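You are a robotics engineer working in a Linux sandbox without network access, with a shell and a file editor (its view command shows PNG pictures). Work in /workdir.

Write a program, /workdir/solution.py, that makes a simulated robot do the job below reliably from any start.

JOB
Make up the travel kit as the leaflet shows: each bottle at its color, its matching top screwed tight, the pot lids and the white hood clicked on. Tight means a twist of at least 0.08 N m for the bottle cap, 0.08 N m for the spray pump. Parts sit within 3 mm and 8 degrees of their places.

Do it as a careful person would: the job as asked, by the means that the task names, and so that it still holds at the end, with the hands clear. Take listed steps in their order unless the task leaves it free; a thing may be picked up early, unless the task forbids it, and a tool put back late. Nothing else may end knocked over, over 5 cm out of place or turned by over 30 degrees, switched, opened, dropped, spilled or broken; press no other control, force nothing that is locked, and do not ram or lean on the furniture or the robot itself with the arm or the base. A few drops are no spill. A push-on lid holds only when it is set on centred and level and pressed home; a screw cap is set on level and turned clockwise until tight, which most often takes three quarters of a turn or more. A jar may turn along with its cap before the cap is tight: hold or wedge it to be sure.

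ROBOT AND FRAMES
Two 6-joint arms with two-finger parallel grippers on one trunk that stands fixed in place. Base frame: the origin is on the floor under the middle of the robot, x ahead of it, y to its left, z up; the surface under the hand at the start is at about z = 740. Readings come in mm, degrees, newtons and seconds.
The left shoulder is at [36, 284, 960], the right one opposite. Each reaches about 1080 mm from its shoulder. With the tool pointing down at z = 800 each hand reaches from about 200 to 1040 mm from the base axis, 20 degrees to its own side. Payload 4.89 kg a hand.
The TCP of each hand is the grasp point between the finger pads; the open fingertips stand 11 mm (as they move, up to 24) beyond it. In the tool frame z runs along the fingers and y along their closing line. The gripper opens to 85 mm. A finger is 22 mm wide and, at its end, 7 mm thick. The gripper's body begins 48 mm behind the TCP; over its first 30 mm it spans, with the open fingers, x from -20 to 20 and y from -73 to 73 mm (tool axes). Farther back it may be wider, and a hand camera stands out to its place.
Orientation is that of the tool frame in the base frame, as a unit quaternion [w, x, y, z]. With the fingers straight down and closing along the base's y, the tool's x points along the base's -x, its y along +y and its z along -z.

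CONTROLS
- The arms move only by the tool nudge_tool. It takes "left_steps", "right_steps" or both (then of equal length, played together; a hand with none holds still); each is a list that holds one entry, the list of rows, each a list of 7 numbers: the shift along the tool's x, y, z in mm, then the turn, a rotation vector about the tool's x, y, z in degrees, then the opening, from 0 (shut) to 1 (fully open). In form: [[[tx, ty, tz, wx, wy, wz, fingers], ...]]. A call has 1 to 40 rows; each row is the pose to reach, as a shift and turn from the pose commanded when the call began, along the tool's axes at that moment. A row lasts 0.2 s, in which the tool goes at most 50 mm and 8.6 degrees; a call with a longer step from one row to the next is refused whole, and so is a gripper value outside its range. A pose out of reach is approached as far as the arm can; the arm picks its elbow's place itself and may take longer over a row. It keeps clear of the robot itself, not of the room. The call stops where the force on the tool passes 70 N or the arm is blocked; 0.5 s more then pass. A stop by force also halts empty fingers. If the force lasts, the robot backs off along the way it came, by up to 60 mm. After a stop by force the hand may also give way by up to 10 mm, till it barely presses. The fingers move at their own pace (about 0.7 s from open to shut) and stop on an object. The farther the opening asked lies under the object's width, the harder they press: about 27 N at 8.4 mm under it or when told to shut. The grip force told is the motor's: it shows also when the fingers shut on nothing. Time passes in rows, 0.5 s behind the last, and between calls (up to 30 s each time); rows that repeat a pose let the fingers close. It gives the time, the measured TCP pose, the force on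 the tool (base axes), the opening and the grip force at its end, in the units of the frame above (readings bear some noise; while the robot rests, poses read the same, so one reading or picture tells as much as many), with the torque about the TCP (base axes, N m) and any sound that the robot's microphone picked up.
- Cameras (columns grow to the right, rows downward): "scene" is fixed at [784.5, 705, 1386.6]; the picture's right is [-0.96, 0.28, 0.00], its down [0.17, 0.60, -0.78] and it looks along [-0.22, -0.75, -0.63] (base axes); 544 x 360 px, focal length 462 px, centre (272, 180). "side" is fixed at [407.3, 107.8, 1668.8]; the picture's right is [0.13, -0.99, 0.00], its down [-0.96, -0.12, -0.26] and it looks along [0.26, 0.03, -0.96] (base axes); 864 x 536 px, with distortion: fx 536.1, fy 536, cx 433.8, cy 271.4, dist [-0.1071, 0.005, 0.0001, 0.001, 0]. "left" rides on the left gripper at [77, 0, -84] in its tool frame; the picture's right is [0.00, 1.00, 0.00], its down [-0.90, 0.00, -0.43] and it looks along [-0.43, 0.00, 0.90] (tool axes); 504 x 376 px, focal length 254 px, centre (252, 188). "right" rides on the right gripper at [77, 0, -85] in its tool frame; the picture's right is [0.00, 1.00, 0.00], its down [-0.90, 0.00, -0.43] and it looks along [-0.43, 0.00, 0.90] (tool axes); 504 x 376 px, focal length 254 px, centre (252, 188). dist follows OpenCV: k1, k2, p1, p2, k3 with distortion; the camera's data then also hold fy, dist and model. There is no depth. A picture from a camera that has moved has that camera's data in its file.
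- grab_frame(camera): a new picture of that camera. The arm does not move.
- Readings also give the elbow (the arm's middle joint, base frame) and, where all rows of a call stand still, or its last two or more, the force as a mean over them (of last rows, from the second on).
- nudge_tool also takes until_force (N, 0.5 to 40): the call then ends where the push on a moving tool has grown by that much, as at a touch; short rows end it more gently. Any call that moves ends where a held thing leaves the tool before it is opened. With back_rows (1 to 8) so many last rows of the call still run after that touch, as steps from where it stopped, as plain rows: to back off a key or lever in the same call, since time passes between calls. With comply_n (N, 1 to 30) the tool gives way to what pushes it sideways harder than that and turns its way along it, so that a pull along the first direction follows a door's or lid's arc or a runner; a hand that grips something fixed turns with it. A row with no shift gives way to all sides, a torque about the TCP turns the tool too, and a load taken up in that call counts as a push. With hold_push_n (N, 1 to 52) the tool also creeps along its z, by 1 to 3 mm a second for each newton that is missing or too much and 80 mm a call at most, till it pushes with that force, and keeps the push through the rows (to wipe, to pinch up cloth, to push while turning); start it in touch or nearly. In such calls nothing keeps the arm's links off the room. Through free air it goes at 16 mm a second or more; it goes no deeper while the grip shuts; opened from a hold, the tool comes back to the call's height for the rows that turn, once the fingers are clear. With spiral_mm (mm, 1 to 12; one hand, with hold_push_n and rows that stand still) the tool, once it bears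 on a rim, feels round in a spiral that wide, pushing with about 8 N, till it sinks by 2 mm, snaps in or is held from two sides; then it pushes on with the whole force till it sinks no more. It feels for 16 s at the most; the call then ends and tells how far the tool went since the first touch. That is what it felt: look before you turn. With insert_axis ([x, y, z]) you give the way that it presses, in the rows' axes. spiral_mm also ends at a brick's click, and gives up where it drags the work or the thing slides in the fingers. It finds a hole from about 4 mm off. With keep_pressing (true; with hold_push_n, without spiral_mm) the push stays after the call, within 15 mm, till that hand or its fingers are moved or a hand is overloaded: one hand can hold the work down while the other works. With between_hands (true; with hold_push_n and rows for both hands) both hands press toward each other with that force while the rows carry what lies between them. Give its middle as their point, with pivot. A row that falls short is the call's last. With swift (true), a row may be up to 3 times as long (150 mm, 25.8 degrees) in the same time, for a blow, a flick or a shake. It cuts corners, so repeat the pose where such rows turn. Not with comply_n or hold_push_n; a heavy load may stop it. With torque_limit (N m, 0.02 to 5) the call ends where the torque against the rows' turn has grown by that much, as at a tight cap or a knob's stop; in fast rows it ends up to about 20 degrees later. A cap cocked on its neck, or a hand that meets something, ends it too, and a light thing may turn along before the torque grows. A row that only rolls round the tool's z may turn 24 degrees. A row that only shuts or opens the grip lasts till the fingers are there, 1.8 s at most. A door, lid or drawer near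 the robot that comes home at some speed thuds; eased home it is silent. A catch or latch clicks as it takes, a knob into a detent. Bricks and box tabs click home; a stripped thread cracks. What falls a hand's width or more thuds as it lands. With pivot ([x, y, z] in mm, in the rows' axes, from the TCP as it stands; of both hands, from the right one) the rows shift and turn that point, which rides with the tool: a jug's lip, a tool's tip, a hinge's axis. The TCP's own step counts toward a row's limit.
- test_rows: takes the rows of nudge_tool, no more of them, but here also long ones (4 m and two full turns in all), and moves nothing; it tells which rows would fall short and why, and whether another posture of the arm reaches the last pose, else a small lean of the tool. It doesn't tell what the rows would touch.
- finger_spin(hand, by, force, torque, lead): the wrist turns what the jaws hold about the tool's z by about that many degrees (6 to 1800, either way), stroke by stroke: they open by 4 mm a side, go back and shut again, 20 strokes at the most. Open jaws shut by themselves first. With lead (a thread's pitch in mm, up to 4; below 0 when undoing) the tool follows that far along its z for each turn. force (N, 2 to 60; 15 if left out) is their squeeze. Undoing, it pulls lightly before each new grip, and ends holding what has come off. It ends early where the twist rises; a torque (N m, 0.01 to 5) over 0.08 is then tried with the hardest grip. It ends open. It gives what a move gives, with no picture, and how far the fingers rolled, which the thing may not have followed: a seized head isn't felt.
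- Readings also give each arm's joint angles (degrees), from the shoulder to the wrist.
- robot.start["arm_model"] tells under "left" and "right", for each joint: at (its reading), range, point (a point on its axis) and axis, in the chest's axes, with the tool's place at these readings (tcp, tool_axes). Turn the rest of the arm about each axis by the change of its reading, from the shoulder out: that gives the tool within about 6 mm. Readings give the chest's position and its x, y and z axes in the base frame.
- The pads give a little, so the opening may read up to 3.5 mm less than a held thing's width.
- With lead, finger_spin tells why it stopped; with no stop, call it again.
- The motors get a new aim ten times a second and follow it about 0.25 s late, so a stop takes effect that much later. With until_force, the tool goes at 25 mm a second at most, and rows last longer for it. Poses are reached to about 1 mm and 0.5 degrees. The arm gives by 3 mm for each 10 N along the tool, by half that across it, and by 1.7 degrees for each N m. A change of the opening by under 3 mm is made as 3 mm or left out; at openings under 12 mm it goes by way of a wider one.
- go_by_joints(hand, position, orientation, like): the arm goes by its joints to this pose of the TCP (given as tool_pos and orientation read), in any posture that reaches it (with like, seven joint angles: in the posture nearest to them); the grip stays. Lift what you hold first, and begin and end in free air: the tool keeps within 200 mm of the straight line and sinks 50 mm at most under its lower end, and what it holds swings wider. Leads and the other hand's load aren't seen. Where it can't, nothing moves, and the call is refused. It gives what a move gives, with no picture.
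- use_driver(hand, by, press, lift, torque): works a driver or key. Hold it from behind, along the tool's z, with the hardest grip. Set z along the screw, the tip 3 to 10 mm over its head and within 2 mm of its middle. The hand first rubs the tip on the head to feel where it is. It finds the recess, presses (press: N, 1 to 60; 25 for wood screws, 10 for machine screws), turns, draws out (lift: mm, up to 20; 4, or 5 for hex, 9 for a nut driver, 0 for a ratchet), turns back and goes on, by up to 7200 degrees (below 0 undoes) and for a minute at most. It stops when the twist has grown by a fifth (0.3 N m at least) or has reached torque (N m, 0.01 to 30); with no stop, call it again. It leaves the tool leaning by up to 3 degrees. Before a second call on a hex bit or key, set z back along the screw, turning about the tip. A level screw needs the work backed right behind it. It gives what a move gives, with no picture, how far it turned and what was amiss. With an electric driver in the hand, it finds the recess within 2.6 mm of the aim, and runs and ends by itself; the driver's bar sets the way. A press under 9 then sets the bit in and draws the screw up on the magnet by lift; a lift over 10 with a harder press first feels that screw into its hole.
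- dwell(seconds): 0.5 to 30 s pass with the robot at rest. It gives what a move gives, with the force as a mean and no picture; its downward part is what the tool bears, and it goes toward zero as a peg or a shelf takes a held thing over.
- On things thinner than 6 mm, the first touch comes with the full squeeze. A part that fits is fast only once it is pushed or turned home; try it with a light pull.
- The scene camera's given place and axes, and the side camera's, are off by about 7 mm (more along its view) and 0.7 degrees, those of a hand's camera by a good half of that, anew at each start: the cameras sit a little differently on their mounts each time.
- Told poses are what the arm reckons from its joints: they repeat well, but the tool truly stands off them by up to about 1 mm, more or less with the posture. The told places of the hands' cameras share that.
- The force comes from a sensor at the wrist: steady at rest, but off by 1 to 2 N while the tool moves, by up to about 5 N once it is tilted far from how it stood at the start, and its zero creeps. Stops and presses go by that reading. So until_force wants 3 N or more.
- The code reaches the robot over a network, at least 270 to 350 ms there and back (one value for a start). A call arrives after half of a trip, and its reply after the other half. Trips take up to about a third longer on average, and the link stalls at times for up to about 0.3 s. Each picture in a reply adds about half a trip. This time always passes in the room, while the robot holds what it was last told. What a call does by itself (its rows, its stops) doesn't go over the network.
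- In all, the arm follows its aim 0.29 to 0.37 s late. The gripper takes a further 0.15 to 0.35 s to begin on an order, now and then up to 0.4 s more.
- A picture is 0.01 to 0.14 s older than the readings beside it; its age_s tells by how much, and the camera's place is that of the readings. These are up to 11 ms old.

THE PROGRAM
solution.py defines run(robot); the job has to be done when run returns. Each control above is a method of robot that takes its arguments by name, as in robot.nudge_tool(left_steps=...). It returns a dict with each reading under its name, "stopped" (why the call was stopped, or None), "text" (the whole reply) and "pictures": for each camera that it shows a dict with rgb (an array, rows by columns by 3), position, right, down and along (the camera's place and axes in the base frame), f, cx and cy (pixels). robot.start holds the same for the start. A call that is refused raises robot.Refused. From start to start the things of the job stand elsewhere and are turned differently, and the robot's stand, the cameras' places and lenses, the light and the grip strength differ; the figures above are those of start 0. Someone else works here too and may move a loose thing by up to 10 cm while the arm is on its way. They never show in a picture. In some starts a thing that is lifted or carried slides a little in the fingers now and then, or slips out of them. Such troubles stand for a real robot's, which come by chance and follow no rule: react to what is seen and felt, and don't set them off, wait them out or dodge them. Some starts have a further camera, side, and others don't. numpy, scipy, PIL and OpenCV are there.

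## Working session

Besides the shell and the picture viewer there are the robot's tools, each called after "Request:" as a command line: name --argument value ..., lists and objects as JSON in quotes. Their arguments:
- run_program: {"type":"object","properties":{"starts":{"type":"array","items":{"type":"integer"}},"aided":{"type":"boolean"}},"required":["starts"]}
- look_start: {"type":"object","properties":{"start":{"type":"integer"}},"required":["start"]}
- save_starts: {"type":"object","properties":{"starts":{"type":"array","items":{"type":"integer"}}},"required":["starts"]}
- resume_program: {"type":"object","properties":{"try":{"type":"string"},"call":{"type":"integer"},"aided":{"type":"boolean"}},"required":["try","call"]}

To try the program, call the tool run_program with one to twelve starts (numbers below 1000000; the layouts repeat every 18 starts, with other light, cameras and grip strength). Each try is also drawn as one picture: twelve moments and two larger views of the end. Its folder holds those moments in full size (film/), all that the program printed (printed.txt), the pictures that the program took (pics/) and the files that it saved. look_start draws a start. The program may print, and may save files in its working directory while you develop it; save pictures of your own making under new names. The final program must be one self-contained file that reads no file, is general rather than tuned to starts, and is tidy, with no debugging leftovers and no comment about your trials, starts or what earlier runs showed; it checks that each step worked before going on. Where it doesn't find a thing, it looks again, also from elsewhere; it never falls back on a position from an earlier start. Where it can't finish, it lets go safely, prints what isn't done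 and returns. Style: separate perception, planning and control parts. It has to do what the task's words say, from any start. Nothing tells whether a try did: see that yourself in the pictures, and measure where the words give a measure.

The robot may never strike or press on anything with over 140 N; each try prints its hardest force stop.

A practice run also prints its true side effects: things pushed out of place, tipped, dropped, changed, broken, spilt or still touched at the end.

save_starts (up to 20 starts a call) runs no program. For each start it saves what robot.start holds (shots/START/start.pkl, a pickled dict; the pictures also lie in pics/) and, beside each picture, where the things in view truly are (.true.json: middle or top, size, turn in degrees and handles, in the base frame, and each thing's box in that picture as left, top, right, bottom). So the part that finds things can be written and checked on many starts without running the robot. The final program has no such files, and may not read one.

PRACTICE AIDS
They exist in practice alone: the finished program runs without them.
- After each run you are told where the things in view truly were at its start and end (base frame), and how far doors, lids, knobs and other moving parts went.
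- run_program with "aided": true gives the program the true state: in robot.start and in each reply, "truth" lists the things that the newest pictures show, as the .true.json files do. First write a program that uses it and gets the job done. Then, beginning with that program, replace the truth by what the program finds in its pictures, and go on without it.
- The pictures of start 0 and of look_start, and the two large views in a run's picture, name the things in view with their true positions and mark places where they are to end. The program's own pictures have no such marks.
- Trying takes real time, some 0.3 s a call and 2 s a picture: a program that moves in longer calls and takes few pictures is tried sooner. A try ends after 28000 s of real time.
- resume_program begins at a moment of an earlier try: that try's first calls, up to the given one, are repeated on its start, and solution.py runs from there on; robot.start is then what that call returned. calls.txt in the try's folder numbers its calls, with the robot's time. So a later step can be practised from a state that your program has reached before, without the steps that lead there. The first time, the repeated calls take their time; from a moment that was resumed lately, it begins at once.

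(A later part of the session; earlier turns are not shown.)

Request:
run_program --starts '[146,147,5,154,155,156,157,158,159,160,164,167]' --aided true

```text
start 146: the program ran to its end; ended at 925 s after 344 calls; force stops 0; side effects: none; picture: runs/033_start146/film.png
truly, at the start (base frame, mm): square shampoo bottle middle [744.0, 256.0, 779.0], turned -21.0 degrees; square lotion bottle middle [830.0, 202.0, 779.0], turned 17.0 degrees; square spray bottle middle [778.0, 142.0, 779.0], turned -154.0 degrees; little pot middle [664.0, 285.0, 753.0], turned 44.0 degrees; little pot middle [647.0, 208.0, 753.0], turned -155.0 degrees; little funnel middle [775.0, 315.0, 762.0], turned 123.0 degrees; bottle cap middle [620.0, 140.0, 748.0], turned 116.0 degrees; bottle cap middle [462.0, 78.0, 748.0], turned 150.0 degrees; spray pump middle [554.0, 206.0, 753.0], turned 141.0 degrees; pump hood middle [623.0, -62.0, 752.0], turned 165.0 degrees; pot lid middle [549.0, 119.0, 746.0], turned 122.0 degrees; pot lid middle [529.0, 32.0, 746.0], turned -110.0 degrees; travel kit leaflet middle [823.0, -75.0, 873.0], turned -135.0 degrees; kit caddy middle [684.0, 64.0, 754.0], turned -135.0 degrees
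truly, at the end (base frame, mm): square shampoo bottle middle [741.0, 85.0, 785.0], turned 135.0 degrees; square lotion bottle middle [703.0, 47.0, 785.0], turned 133.0 degrees; square spray bottle middle [665.0, 9.0, 785.0], turned 45.0 degrees; little pot middle [625.0, 48.0, 771.0], turned -134.0 degrees; little pot middle [701.0, 126.0, 771.0], turned 71.0 degrees; little funnel middle [662.0, 87.0, 775.0], turned 89.0 degrees; bottle cap middle [741.0, 85.0, 821.0], turned 114.0 degrees; bottle cap middle [703.0, 47.0, 821.0], turned -126.0 degrees; spray pump middle [665.0, 9.0, 804.0], turned 135.0 degrees; pump hood middle [665.0, 9.0, 842.0], turned 95.0 degrees; pot lid middle [701.0, 126.0, 784.0], turned -35.0 degrees; pot lid middle [625.0, 48.0, 784.0], turned 8.0 degrees
yellow cap: the yellow cap is not where it was
The travel kit is made up.
cpu 55

start 147: the program ran to its end; ended at 924 s after 343 calls; force stops 0; side effects: none; picture: runs/033_start147/film.png
truly, at the start (base frame, mm): square shampoo bottle middle [831.0, 3.0, 779.0], turned -140.0 degrees; square lotion bottle middle [670.0, 67.0, 779.0], turned -152.0 degrees; square spray bottle middle [751.0, -31.0, 779.0], turned -143.0 degrees; little pot middle [598.0, 2.0, 753.0], turned -132.0 degrees; little pot middle [565.0, 59.0, 753.0], turned 168.0 degrees; little funnel middle [786.0, 162.0, 762.0], turned 66.0 degrees; bottle cap middle [506.0, -5.0, 748.0], turned 90.0 degrees; bottle cap middle [590.0, -228.0, 748.0], turned -33.0 degrees; spray pump middle [544.0, -288.0, 788.0], turned -135.0 degrees; pump hood middle [526.0, -216.0, 752.0], turned -142.0 degrees; pot lid middle [532.0, -61.0, 746.0], turned 45.0 degrees; pot lid middle [474.0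, -145.0, 746.0], turned 111.0 degrees; travel kit leaflet middle [788.0, -252.0, 873.0], turned -135.0 degrees; kit caddy middle [648.0, -112.0, 754.0], turned -135.0 degrees; filter cap middle [948.0, 201.0, 884.0], turned -70.0 degrees; lint basket middle [948.0, 201.0, 883.0], turned -135.0 degrees
truly, at the end (base frame, mm): square shampoo bottle middle [705.0, -92.0, 785.0], turned -45.0 degrees; square lotion bottle middle [666.0, -131.0, 785.0], turned 43.0 degrees; square spray bottle middle [628.0, -169.0, 785.0], turned 45.0 degrees; little pot middle [666.0, -54.0, 771.0], turned 85.0 degrees; little pot middle [589.0, -130.0, 771.0], turned 59.0 degrees; little funnel middle [627.0, -92.0, 775.0], turned -34.0 degrees; bottle cap middle [705.0, -92.0, 821.0], turned -69.0 degrees; bottle cap middle [666.0, -131.0, 821.0], turned 48.0 degrees; spray pump middle [628.0, -169.0, 804.0], turned 71.0 degrees; pump hood middle [628.0, -169.0, 842.0], turned 81.0 degrees; pot lid middle [666.0, -54.0, 784.0], turned -108.0 degrees; pot lid middle [589.0, -130.0, 784.0], turned 3.0 degrees
hood: the hand met something beside the hood
The travel kit is made up.
cpu 37

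start 5: the program ran to its end; ended at 786 s after 298 calls; force stops 0; side effects: none; picture: runs/033_start5/film.png
truly, at the start (base frame, mm): square shampoo bottle middle [776.0, 138.0, 779.0], turned -131.0 degrees; square lotion bottle middle [641.0, 148.0, 779.0], turned 178.0 degrees; square spray bottle middle [689.0, 86.0, 779.0], turned -140.0 degrees; little pot middle [578.0, 292.0, 753.0], turned 126.0 degrees; little pot middle [587.0, 190.0, 753.0], turned 75.0 degrees; little funnel middle [715.0, 173.0, 762.0], turned -25.0 degrees; bottle cap middle [346.0, -2.0, 748.0], turned -14.0 degrees; bottle cap middle [486.0, 119.0, 748.0], turned -60.0 degrees; spray pump middle [473.0, -146.0, 788.0], turned -135.0 degrees; pump hood middle [538.0, -109.0, 752.0], turned -129.0 degrees; pot lid middle [408.0, 52.0, 746.0], turned -159.0 degrees; pot lid middle [454.0, -46.0, 746.0], turned -139.0 degrees; travel kit leaflet middle [717.0, -110.0, 873.0], turned -135.0 degrees; filter cap middle [877.0, 342.0, 884.0], turned -70.0 degrees; lint basket middle [877.0, 342.0, 883.0], turned -135.0 degrees; scrap tray middle [806.0, 229.0, 753.0], turned -135.0 degrees
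truly, at the end (base frame, mm): square shampoo bottle middle [633.0, 50.0, 785.0], turned -47.0 degrees; square lotion bottle middle [595.0, 12.0, 785.0], turned -46.0 degrees; square spray bottle middle [557.0, -27.0, 785.0], turned 45.0 degrees; little pot middle [518.0, 13.0, 771.0], turned 69.0 degrees; little pot middle [593.0, 90.0, 771.0], turned -42.0 degrees; little funnel middle [555.0, 51.0, 775.0], turned -36.0 degrees; bottle cap middle [633.0, 50.0, 821.0], turned 4.0 degrees; bottle cap middle [595.0, 12.0, 821.0], turned -79.0 degrees; spray pump middle [557.0, -27.0, 804.0], turned 174.0 degrees; pump hood middle [557.0, -27.0, 842.0], turned -94.0 degrees; pot lid middle [593.0, 90.0, 784.0], turned 116.0 degrees; pot lid middle [518.0, 13.0, 784.0], turned -47.0 degrees
The travel kit is made up.
cpu 26

start 154: the program ran to its end; ended at 945 s after 346 calls; force stops 0; side effects: none; picture: runs/033_start154/film.png
truly, at the start (base frame, mm): square shampoo bottle middle [764.0, 51.0, 779.0], turned 66.0 degrees; square lotion bottle middle [556.0, 40.0, 779.0], turned -52.0 degrees; square spray bottle middle [691.0, 35.0, 779.0], turned 47.0 degrees; little pot middle [639.0, 100.0, 753.0], turned -158.0 degrees; little pot middle [588.0, 144.0, 753.0], turned -33.0 degrees; little funnel middle [758.0, 180.0, 762.0], turned 162.0 degrees; bottle cap middle [489.0, -123.0, 748.0], turned -86.0 degrees; bottle cap middle [507.0, -42.0, 748.0], turned 178.0 degrees; spray pump middle [502.0, -188.0, 753.0], turned -134.0 degrees; pump hood middle [545.0, -187.0, 752.0], turned -126.0 degrees; pot lid middle [461.0, 22.0, 746.0], turned 84.0 degrees; pot lid middle [406.0, -107.0, 746.0], turned 88.0 degrees; filter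 cap middle [912.0, 236.0, 884.0], turned -70.0 degrees; scrap tray middle [841.0, 123.0, 753.0], turned -135.0 degrees; blow-dryer body middle [960.0, 254.0, 813.0], turned -70.0 degrees; travel kit leaflet middle [748.0, -225.0, 873.0], turned -135.0 degrees
truly, at the end (base frame, mm): square shampoo bottle middle [670.0, -56.0, 785.0], turned 135.0 degrees; square lotion bottle middle [632.0, -95.0, 785.0], turned -45.0 degrees; square spray bottle middle [594.0, -133.0, 785.0], turned -135.0 degrees; little pot middle [631.0, -16.0, 771.0], turned 58.0 degrees; little pot middle [554.0, -93.0, 771.0], turned 124.0 degrees; little funnel middle [592.0, -55.0, 775.0], turned 81.0 degrees; bottle cap middle [670.0, -56.0, 821.0], turned 8.0 degrees; bottle cap middle [632.0, -95.0, 821.0], turned -179.0 degrees; spray pump middle [594.0, -133.0, 804.0], turned 162.0 degrees; pump hood middle [594.0, -133.0, 842.0], turned 145.0 degrees; pot lid middle [631.0, -16.0, 784.0], turned -134.0 degrees; pot lid middle [554.0, -93.0, 784.0], turned 151.0 degrees
funnel: the funnel is not where it was
The travel kit is made up.
cpu 29

start 155: the program ran to its end; ended at 880 s after 313 calls; force stops 0; side effects: none; picture: runs/033_start155/film.png
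truly, at the start (base frame, mm): square shampoo bottle middle [864.0, -21.0, 779.0], turned -120.0 degrees; square lotion bottle middle [732.0, 47.0, 779.0], turned -72.0 degrees; square spray bottle middle [768.0, -16.0, 779.0], turned -104.0 degrees; little pot middle [681.0, 83.0, 753.0], turned 35.0 degrees; little pot middle [653.0, -6.0, 753.0], turned 154.0 degrees; little funnel middle [792.0, 123.0, 762.0], turned -167.0 degrees; bottle cap middle [481.0, -110.0, 748.0], turned 151.0 degrees; bottle cap middle [531.0, -220.0, 748.0], turned 78.0 degrees; spray pump middle [579.0, -323.0, 788.0], turned -135.0 degrees; pump hood middle [645.0, -286.0, 752.0], turned -136.0 degrees; pot lid middle [527.0, -70.0, 746.0], turned -94.0 degrees; pot lid middle [463.0, -184.0, 746.0], turned -148.0 degrees; filter cap middle [983.0, 165.0, 884.0], turned -70.0 degrees; lint basket middle [983.0, 165.0, 883.0], turned -135.0 degrees; travel kit leaflet middle [823.0, -287.0, 873.0], turned -135.0 degrees; kit caddy middle [684.0, -148.0, 754.0], turned -135.0 degrees
truly, at the end (base frame, mm): square shampoo bottle middle [740.0, -127.0, 785.0], turned 135.0 degrees; square lotion bottle middle [701.0, -166.0, 785.0], turned -135.0 degrees; square spray bottle middle [663.0, -204.0, 785.0], turned -46.0 degrees; little pot middle [623.0, -164.0, 771.0], turned 103.0 degrees; little pot middle [700.0, -87.0, 771.0], turned 120.0 degrees; little funnel middle [661.0, -126.0, 775.0], turned 115.0 degrees; bottle cap middle [740.0, -127.0, 821.0], turned 93.0 degrees; bottle cap middle [701.0, -166.0, 821.0], turned -82.0 degrees; spray pump middle [663.0, -204.0, 804.0], turned -75.0 degrees; pump hood middle [663.0, -204.0, 842.0], turned -160.0 degrees; pot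 lid middle [700.0, -87.0, 784.0], turned -152.0 degrees; pot lid middle [623.0, -164.0, 784.0], turned 89.0 degrees
The travel kit is made up.
cpu 25

start 156: the program ran to its end; ended at 862 s after 324 calls; force stops 0; side effects: none; picture: runs/033_start156/film.png
truly, at the start (base frame, mm): square shampoo bottle middle [829.0, -19.0, 779.0], turned -35.0 degrees; square lotion bottle middle [723.0, -8.0, 779.0], turned 123.0 degrees; square spray bottle middle [784.0, -63.0, 779.0], turned -38.0 degrees; little pot middle [736.0, 95.0, 753.0], turned -156.0 degrees; little pot middle [632.0, -55.0, 753.0], turned -38.0 degrees; little funnel middle [799.0, 45.0, 762.0], turned 47.0 degrees; bottle cap middle [546.0, -230.0, 748.0], turned -61.0 degrees; bottle cap middle [666.0, 37.0, 748.0], turned -153.0 degrees; spray pump middle [618.0, -242.0, 753.0], turned -119.0 degrees; pump hood middle [648.0, -275.0, 752.0], turned -147.0 degrees; pot lid middle [495.0, -107.0, 746.0], turned -153.0 degrees; pot lid middle [447.0, -174.0, 746.0], turned -159.0 degrees; travel kit leaflet middle [821.0, -296.0, 873.0], turned -136.0 degrees; kit caddy middle [684.0, -148.0, 754.0], turned -135.0 degrees; filter cap middle [983.0, 165.0, 884.0], turned -70.0 degrees; lint basket middle [983.0, 165.0, 883.0], turned -135.0 degrees
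truly, at the end (base frame, mm): square shampoo bottle middle [739.0, -128.0, 785.0], turned -135.0 degrees; square lotion bottle middle [702.0, -166.0, 785.0], turned -137.0 degrees; square spray bottle middle [664.0, -204.0, 785.0], turned 134.0 degrees; little pot middle [623.0, -165.0, 771.0], turned 165.0 degrees; little pot middle [700.0, -89.0, 771.0], turned 149.0 degrees; little funnel middle [662.0, -127.0, 775.0], turned 1.0 degrees; bottle cap middle [739.0, -128.0, 821.0], turned 84.0 degrees; bottle cap middle [702.0, -166.0, 821.0], turned -158.0 degrees; spray pump middle [664.0, -204.0, 804.0], turned 74.0 degrees; pump hood middle [664.0, -204.0, 842.0], turned -92.0 degrees; pot lid middle [700.0, -89.0, 784.0], turned -76.0 degrees; pot lid middle [623.0, -165.0, 784.0], turned 101.0 degrees
yellow cap: the yellow cap is not where it was
The travel kit is made up.
cpu 31

start 157: the program ran to its end; ended at 806 s after 305 calls; force stops 0; side effects: none; picture: runs/033_start157/film.png
truly, at the start (base frame, mm): square shampoo bottle middle [721.0, 108.0, 779.0], turned -133.0 degrees; square lotion bottle middle [616.0, 96.0, 779.0], turned -149.0 degrees; square spray bottle middle [667.0, 48.0, 779.0], turned -127.0 degrees; little pot middle [546.0, 151.0, 753.0], turned -127.0 degrees; little pot middle [465.0, 109.0, 753.0], turned -124.0 degrees; little funnel middle [605.0, 270.0, 762.0], turned -172.0 degrees; bottle cap middle [454.0, -93.0, 748.0], turned 0.0 degrees; bottle cap middle [394.0, -32.0, 748.0], turned 27.0 degrees; spray pump middle [346.0, -110.0, 753.0], turned 169.0 degrees; pump hood middle [482.0, -144.0, 752.0], turned -134.0 degrees; pot lid middle [418.0, 40.0, 746.0], turned 163.0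 degrees; pot lid middle [343.0, 15.0, 746.0], turned 68.0 degrees; filter cap middle [842.0, 307.0, 884.0], turned -70.0 degrees; scrap tray middle [771.0, 194.0, 753.0], turned -135.0 degrees; blow-dryer body middle [889.0, 324.0, 813.0], turned -70.0 degrees; travel kit leaflet middle [681.0, -145.0, 873.0], turned -135.0 degrees
truly, at the end (base frame, mm): square shampoo bottle middle [599.0, 14.0, 785.0], turned -46.0 degrees; square lotion bottle middle [560.0, -24.0, 785.0], turned 134.0 degrees; square spray bottle middle [523.0, -62.0, 785.0], turned -135.0 degrees; little pot middle [560.0, 54.0, 771.0], turned 101.0 degrees; little pot middle [483.0, -21.0, 771.0], turned 99.0 degrees; little funnel middle [521.0, 16.0, 775.0], turned -120.0 degrees; bottle cap middle [599.0, 14.0, 821.0], turned 104.0 degrees; bottle cap middle [560.0, -24.0, 821.0], turned 170.0 degrees; spray pump middle [523.0, -62.0, 804.0], turned 168.0 degrees; pump hood middle [523.0, -62.0, 842.0], turned 132.0 degrees; pot lid middle [560.0, 54.0, 784.0], turned -177.0 degrees; pot lid middle [483.0, -21.0, 784.0], turned -12.0 degrees
The travel kit is made up.
cpu 26

start 158: the program ran to its end; ended at 807 s after 318 calls; force stops 0; side effects: none; picture: runs/033_start158/film.png
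truly, at the start (base frame, mm): square shampoo bottle middle [745.0, 96.0, 779.0], turned -133.0 degrees; square lotion bottle middle [647.0, 78.0, 779.0], turned -147.0 degrees; square spray bottle middle [718.0, 21.0, 779.0], turned -151.0 degrees; little pot middle [622.0, 169.0, 753.0], turned -96.0 degrees; little pot middle [583.0, 105.0, 753.0], turned -98.0 degrees; little funnel middle [698.0, 128.0, 762.0], turned -135.0 degrees; bottle cap middle [386.0, -25.0, 748.0], turned -32.0 degrees; bottle cap middle [372.0, -76.0, 748.0], turned -138.0 degrees; spray pump middle [510.0, 145.0, 753.0], turned 146.0 degrees; pump hood middle [464.0, -152.0, 752.0], turned -111.0 degrees; pot lid middle [456.0, 37.0, 746.0], turned 56.0 degrees; pot lid middle [405.0, -129.0, 746.0], turned -19.0 degrees; travel kit leaflet middle [717.0, -181.0, 873.0], turned -135.0 degrees; filter cap middle [877.0, 272.0, 884.0], turned -70.0 degrees; kit caddy middle [578.0, -42.0, 754.0], turned -135.0 degrees; blow-dryer body middle [925.0, 289.0, 813.0], turned -70.0 degrees
truly, at the end (base frame, mm): square shampoo bottle middle [634.0, -21.0, 785.0], turned -135.0 degrees; square lotion bottle middle [596.0, -60.0, 785.0], turned -135.0 degrees; square spray bottle middle [558.0, -98.0, 785.0], turned -137.0 degrees; little pot middle [518.0, -58.0, 771.0], turned -76.0 degrees; little pot middle [595.0, 18.0, 771.0], turned -36.0 degrees; little funnel middle [556.0, -20.0, 775.0], turned 150.0 degrees; bottle cap middle [634.0, -21.0, 821.0], turned 178.0 degrees; bottle cap middle [596.0, -60.0, 821.0], turned -111.0 degrees; spray pump middle [558.0, -98.0, 804.0], turned -165.0 degrees; pump hood middle [558.0, -98.0, 842.0], turned -96.0 degrees; pot lid middle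 [595.0, 18.0, 784.0], turned -29.0 degrees; pot lid middle [518.0, -58.0, 784.0], turned -132.0 degrees
pot lid: the pot lid is not where it was
The travel kit is made up.
cpu 31

start 159: the program ran to its end; ended at 800 s after 302 calls; force stops 0; side effects: none; picture: runs/033_start159/film.png
truly, at the start (base frame, mm): square shampoo bottle middle [811.0, 12.0, 779.0], turned -117.0 degrees; square lotion bottle middle [722.0, 61.0, 779.0], turned -39.0 degrees; square spray bottle middle [746.0, -19.0, 779.0], turned 168.0 degrees; little pot middle [643.0, 40.0, 753.0], turned -55.0 degrees; little pot middle [545.0, 31.0, 753.0], turned -159.0 degrees; little funnel middle [743.0, 138.0, 762.0], turned -160.0 degrees; bottle cap middle [422.0, -176.0, 748.0], turned 5.0 degrees; bottle cap middle [530.0, -203.0, 748.0], turned -161.0 degrees; spray pump middle [604.0, -31.0, 753.0], turned -70.0 degrees; pump hood middle [491.0, -159.0, 752.0], turned 116.0 degrees; pot lid middle [511.0, -99.0, 746.0], turned -123.0 degrees; pot lid middle [435.0, -84.0, 746.0], turned -44.0 degrees; travel kit leaflet middle [788.0, -252.0, 873.0], turned -135.0 degrees; kit caddy middle [648.0, -112.0, 754.0], turned -135.0 degrees; filter cap middle [948.0, 201.0, 884.0], turned -70.0 degrees
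truly, at the end (base frame, mm): square shampoo bottle middle [704.0, -92.0, 785.0], turned -45.0 degrees; square lotion bottle middle [665.0, -130.0, 785.0], turned -45.0 degrees; square spray bottle middle [628.0, -169.0, 785.0], turned 135.0 degrees; little pot middle [665.0, -53.0, 771.0], turned 134.0 degrees; little pot middle [587.0, -130.0, 771.0], turned 115.0 degrees; little funnel middle [625.0, -90.0, 775.0], turned -83.0 degrees; bottle cap middle [704.0, -92.0, 821.0], turned -118.0 degrees; bottle cap middle [665.0, -130.0, 821.0], turned 71.0 degrees; spray pump middle [628.0, -169.0, 804.0], turned 113.0 degrees; pump hood middle [628.0, -169.0, 842.0], turned -10.0 degrees; pot lid middle [665.0, -53.0, 784.0], turned -111.0 degrees; pot lid middle [587.0, -130.0, 784.0], turned -128.0 degrees
The travel kit is made up.
cpu 27

start 160: the program ran to its end; ended at 864 s after 311 calls; force stops 0; side effects: none; picture: runs/033_start160/film.png
truly, at the start (base frame, mm): square shampoo bottle middle [775.0, 66.0, 779.0], turned -137.0 degrees; square lotion bottle middle [622.0, 96.0, 779.0], turned 26.0 degrees; square spray bottle middle [694.0, 14.0, 779.0], turned -127.0 degrees; little pot middle [686.0, 217.0, 753.0], turned 77.0 degrees; little pot middle [580.0, 144.0, 753.0], turned 12.0 degrees; little funnel middle [534.0, 47.0, 762.0], turned 165.0 degrees; bottle cap middle [394.0, -117.0, 748.0], turned -39.0 degrees; bottle cap middle [496.0, 107.0, 748.0], turned 74.0 degrees; spray pump middle [460.0, -159.0, 753.0], turned -68.0 degrees; pump hood middle [525.0, -183.0, 752.0], turned 106.0 degrees; pot lid middle [370.0, 15.0, 746.0], turned 52.0 degrees; pot lid middle [409.0, -39.0, 746.0], turned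 93.0 degrees; filter cap middle [877.0, 272.0, 884.0], turned -70.0 degrees; lint basket middle [877.0, 272.0, 883.0], turned -135.0 degrees; blow-dryer body middle [925.0, 289.0, 813.0], turned -70.0 degrees; travel kit leaflet middle [717.0, -181.0, 873.0], turned -135.0 degrees
truly, at the end (base frame, mm): square shampoo bottle middle [633.0, -21.0, 785.0], turned 45.0 degrees; square lotion bottle middle [594.0, -59.0, 785.0], turned -136.0 degrees; square spray bottle middle [557.0, -98.0, 785.0], turned 45.0 degrees; little pot middle [517.0, -58.0, 771.0], turned -66.0 degrees; little pot middle [594.0, 18.0, 771.0], turned -141.0 degrees; little funnel middle [554.0, -20.0, 775.0], turned 128.0 degrees; bottle cap middle [633.0, -21.0, 821.0], turned 93.0 degrees; bottle cap middle [594.0, -59.0, 821.0], turned 120.0 degrees; spray pump middle [557.0, -98.0, 804.0], turned 140.0 degrees; pump hood middle [557.0, -98.0, 842.0], turned 49.0 degrees; pot lid middle [517.0, -58.0, 784.0], turned 37.0 degrees; pot lid middle [594.0, 18.0, 784.0], turned 142.0 degrees
The travel kit is made up.
cpu 27

start 164: the program ran to its end; ended at 862 s after 310 calls; force stops 0; side effects: none; picture: runs/033_start164/film.png
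truly, at the start (base frame, mm): square shampoo bottle middle [744.0, 256.0, 779.0], turned -21.0 degrees; square lotion bottle middle [830.0, 202.0, 779.0], turned 17.0 degrees; square spray bottle middle [778.0, 142.0, 779.0], turned -154.0 degrees; little pot middle [664.0, 285.0, 753.0], turned 44.0 degrees; little pot middle [647.0, 208.0, 753.0], turned -155.0 degrees; little funnel middle [775.0, 315.0, 762.0], turned 123.0 degrees; bottle cap middle [620.0, 140.0, 748.0], turned 116.0 degrees; bottle cap middle [462.0, 78.0, 748.0], turned 150.0 degrees; spray pump middle [554.0, 206.0, 753.0], turned 141.0 degrees; pump hood middle [623.0, -62.0, 752.0], turned 165.0 degrees; pot lid middle [549.0, 119.0, 746.0], turned 122.0 degrees; pot lid middle [529.0, 32.0, 746.0], turned -110.0 degrees; travel kit leaflet middle [823.0, -75.0, 873.0], turned -135.0 degrees; kit caddy middle [684.0, 64.0, 754.0], turned -135.0 degrees
truly, at the end (base frame, mm): square shampoo bottle middle [740.0, 83.0, 785.0], turned 135.0 degrees; square lotion bottle middle [702.0, 45.0, 785.0], turned 134.0 degrees; square spray bottle middle [664.0, 7.0, 785.0], turned 45.0 degrees; little pot middle [624.0, 46.0, 771.0], turned -108.0 degrees; little pot middle [700.0, 123.0, 771.0], turned 152.0 degrees; little funnel middle [662.0, 85.0, 775.0], turned -87.0 degrees; bottle cap middle [740.0, 83.0, 821.0], turned 138.0 degrees; bottle cap middle [702.0, 45.0, 821.0], turned 85.0 degrees; spray pump middle [664.0, 7.0, 804.0], turned 133.0 degrees; pump hood middle [664.0, 7.0, 842.0], turned 89.0 degrees; pot lid middle [700.0, 123.0, 784.0], turned -38.0 degrees; pot lid middle [624.0, 46.0, 784.0], turned 18.0 degrees
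The travel kit is made up.
cpu 27

start 167: the program ran to its end; ended at 805 s after 298 calls; force stops 0; side effects: none; picture: runs/033_start167/film.png
truly, at the start (base frame, mm): square shampoo bottle middle [776.0, 138.0, 779.0], turned -131.0 degrees; square lotion bottle middle [641.0, 148.0, 779.0], turned 178.0 degrees; square spray bottle middle [689.0, 86.0, 779.0], turned -140.0 degrees; little pot middle [578.0, 292.0, 753.0], turned 126.0 degrees; little pot middle [587.0, 190.0, 753.0], turned 75.0 degrees; little funnel middle [715.0, 173.0, 762.0], turned -25.0 degrees; bottle cap middle [346.0, -2.0, 748.0], turned -14.0 degrees; bottle cap middle [486.0, 119.0, 748.0], turned -60.0 degrees; spray pump middle [473.0, -146.0, 788.0], turned -135.0 degrees; pump hood middle [538.0, -109.0, 752.0], turned -129.0 degrees; pot lid middle [408.0, 52.0, 746.0], turned -159.0 degrees; pot lid middle [454.0, -46.0, 746.0], turned -139.0 degrees; travel kit leaflet middle [717.0, -110.0, 873.0], turned -135.0 degrees; filter cap middle [877.0, 342.0, 884.0], turned -70.0 degrees; kit caddy middle [578.0, 29.0, 754.0], turned -135.0 degrees; scrap tray middle [806.0, 229.0, 753.0], turned -135.0 degrees
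truly, at the end (base frame, mm): square shampoo bottle middle [633.0, 50.0, 785.0], turned 135.0 degrees; square lotion bottle middle [595.0, 11.0, 785.0], turned 137.0 degrees; square spray bottle middle [557.0, -28.0, 785.0], turned -135.0 degrees; little pot middle [518.0, 12.0, 771.0], turned -7.0 degrees; little pot middle [593.0, 88.0, 771.0], turned -39.0 degrees; little funnel middle [555.0, 51.0, 775.0], turned -40.0 degrees; bottle cap middle [633.0, 50.0, 821.0], turned -124.0 degrees; bottle cap middle [595.0, 11.0, 821.0], turned 166.0 degrees; spray pump middle [557.0, -28.0, 804.0], turned -34.0 degrees; pump hood middle [557.0, -28.0, 842.0], turned -156.0 degrees; pot lid middle [593.0, 88.0, 784.0], turned 147.0 degrees; pot lid middle [518.0, 12.0, 784.0], turned -69.0 degrees
The travel kit is made up.
cpu 26
```

```bash
cd /workdir; grep -c leant runs/033*/log.txt | tr '\n' ' '; echo; grep -n -B6 -A4 SETBACK runs/033_start147/log.txt | cut -c1-330; for s in 146 154 156 158; do grep -A1 SETBACK runs/033_start$s/log.txt | cut -c1-160; done; echo; grep -h "^\[[0-9 ]*\] cal" runs/033*/log.txt | cut -c1-90 | awk '{print $5,$6,$7}' | tr '\n' ';'; echo; grep -c "seek" runs/033*/log.txt | tr '\n' ' '
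```

```text
runs/033_start146/log.txt:0 runs/033_start147/log.txt:0 runs/033_start154/log.txt:0 runs/033_start155/log.txt:0 runs/033_start156/log.txt:0 runs/033_start157/log.txt:0 runs/033_start158/log.txt:0 runs/033_start159/log.txt:0 runs/033_start160/log.txt:0 runs/033_start164/log.txt:0 runs/033_start167/log.txt:0 runs/033_start5/log.txt:0 
102-[197 569]   feel 4 True above goal [0.1 0.2 2.6] F [0.1 0.2 0.9]
103-[198 629]     finger_spin ['fingers rolled: 716.0', 'strokes: 7', 'stopped: the twist at the wrist rose to the torque asked for']
104-[201 632]   track spray pump confirm e0.54 c0.91 s0.6 d [-0.4  0.6  0. ] err [-0.4 -0.1  0.2] tilt 0
105-[201 632] PLAN hood 0.1s direct cost 1.9 arm 0 w 24 open 39 lean/yaw [(0, -148), (0, 130)] tip [0.  0.  4.5]
106-[203 638]   track hood confirm e0.72 c0.96 s1.0 d [-0.4  0.1  0. ] err [-0.3 -0.3 -0. ] tilt 0
107-[205 645]   feel 5 True above goal [ 0.1 -0.3  4.5] F [0.1 0.2 0.8]
108:[205 645] SETBACK the hand met something beside the hood
109-[218 667] survey 0s 6 3 funnel [-291.  -97.   22.] t0 0.74; pot lid [146. -98.   6.] t0 0.81; pot lid [  46. -118.    6.] t0 0.81; pot [ -45. -116.   13.] t0 0.72; pot [ -61. -180.   13.] t0 0.73; hood [160. -11.  12.] t0 0.72 MISSING []
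110-[218 667] inspect teal cap [-0.7 -0.6  0.3] 0.56 s4.0; yellow cap [-0.2 -0.6  0.6] 0.60 s3.8; spray pump [-0.2 -0.8  0.6] 0.52 s2.0
111-[218 667] PLAN hood 0.1s direct cost 1.9 arm 0 w 24 open 39 lean/yaw [(0, -87), (0, 130)] tip [0.  0.  6.5]
112-[221 678]   track hood confirm e0.50 c0.98 s1.0 d [0.5 0.4 0. ] err [ 0.3 -0.   0. ] tilt 0
[154 422] SETBACK the yellow cap is not where it was
[154 422]   track yellow cap confirm e0.02 c0.00 s1.0 d [0. 0. 0.] err [41.8 41.1  0.3] tilt 0
[309 866] SETBACK the funnel is not where it was
[309 866]   track funnel confirm e0.05 c0.00 s0.8 d [0. 0. 0.] err [ 66.9 -14.4  10. ] tilt 68
[134 347] SETBACK the yellow cap is not where it was
[134 347]   track yellow cap confirm e0.01 c0.00 s1.0 d [0. 0. 0.] err [ -4.2 -60.7   0.4] tilt 0
[238 651] SETBACK the pot lid is not where it was
[238 651]   track pot lid confirm e0.03 c0.00 s1.0 d [0. 0. 0.] err [-18.3 -65.1  -0.5] tilt 0

e0.85 c1.00 s5.7;e0.74 c0.99 s6.0;e0.83 c1.00 s6.0;e0.81 c1.00 s6.0;e0.87 c1.00 s6.0;e0.86 c1.00 s6.0;e0.86 c0.99 s6.0;e0.88 c1.00 s6.0;e0.76 c1.00 s6.0;e0.86 c0.99 s6.0;e0.81 c1.00 s6.0;e0.83 c0.99 s6.0;e0.80 c0.99 s6.0;e0.81 c0.99 s6.0;e0.85 c1.00 s6.0;e0.79 c1.00 s6.0;e0.78 c1.00 s6.0;e0.86 c0.99 s6.0;e0.85 c0.99 s5.7;e0.80 c0.99 s6.0;e0.81 c0.99 s6.0;e0.84 c0.99 s6.0;e0.80 c0.99 s6.0;e0.86 c1.00 s6.0;
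runs/033_start146/log.txt:3 runs/033_start147/log.txt:4 runs/033_start154/log.txt:6 runs/033_start155/log.txt:7 runs/033_start156/log.txt:6 runs/033_start157/log.txt:3 runs/033_start158/log.txt:3 runs/033_start159/log.txt:4 runs/033_start160/log.txt:4 runs/033_start164/log.txt:6 runs/033_start167/log.txt:2 runs/033_start5/log.txt:1 
```

```bash
cd /workdir; ls; ls runs | tail -15; wc -l src/*.py; cp -r src /tmp/src_v6
```

```text
dev
pics
runs
shots
solution.py
src
start0
tmp
032_start151
032_start152
032_start153
033_start146
033_start147
033_start154
033_start155
033_start156
033_start157
033_start158
033_start159
033_start160
033_start164
033_start167
033_start5
  110 src/a_geometry.py
  369 src/b_models.py
  277 src/c1_perception.py
  230 src/c2_search.py
  390 src/d_planning.py
  141 src/e_control.py
  594 src/f_job.py
 2111 total
```

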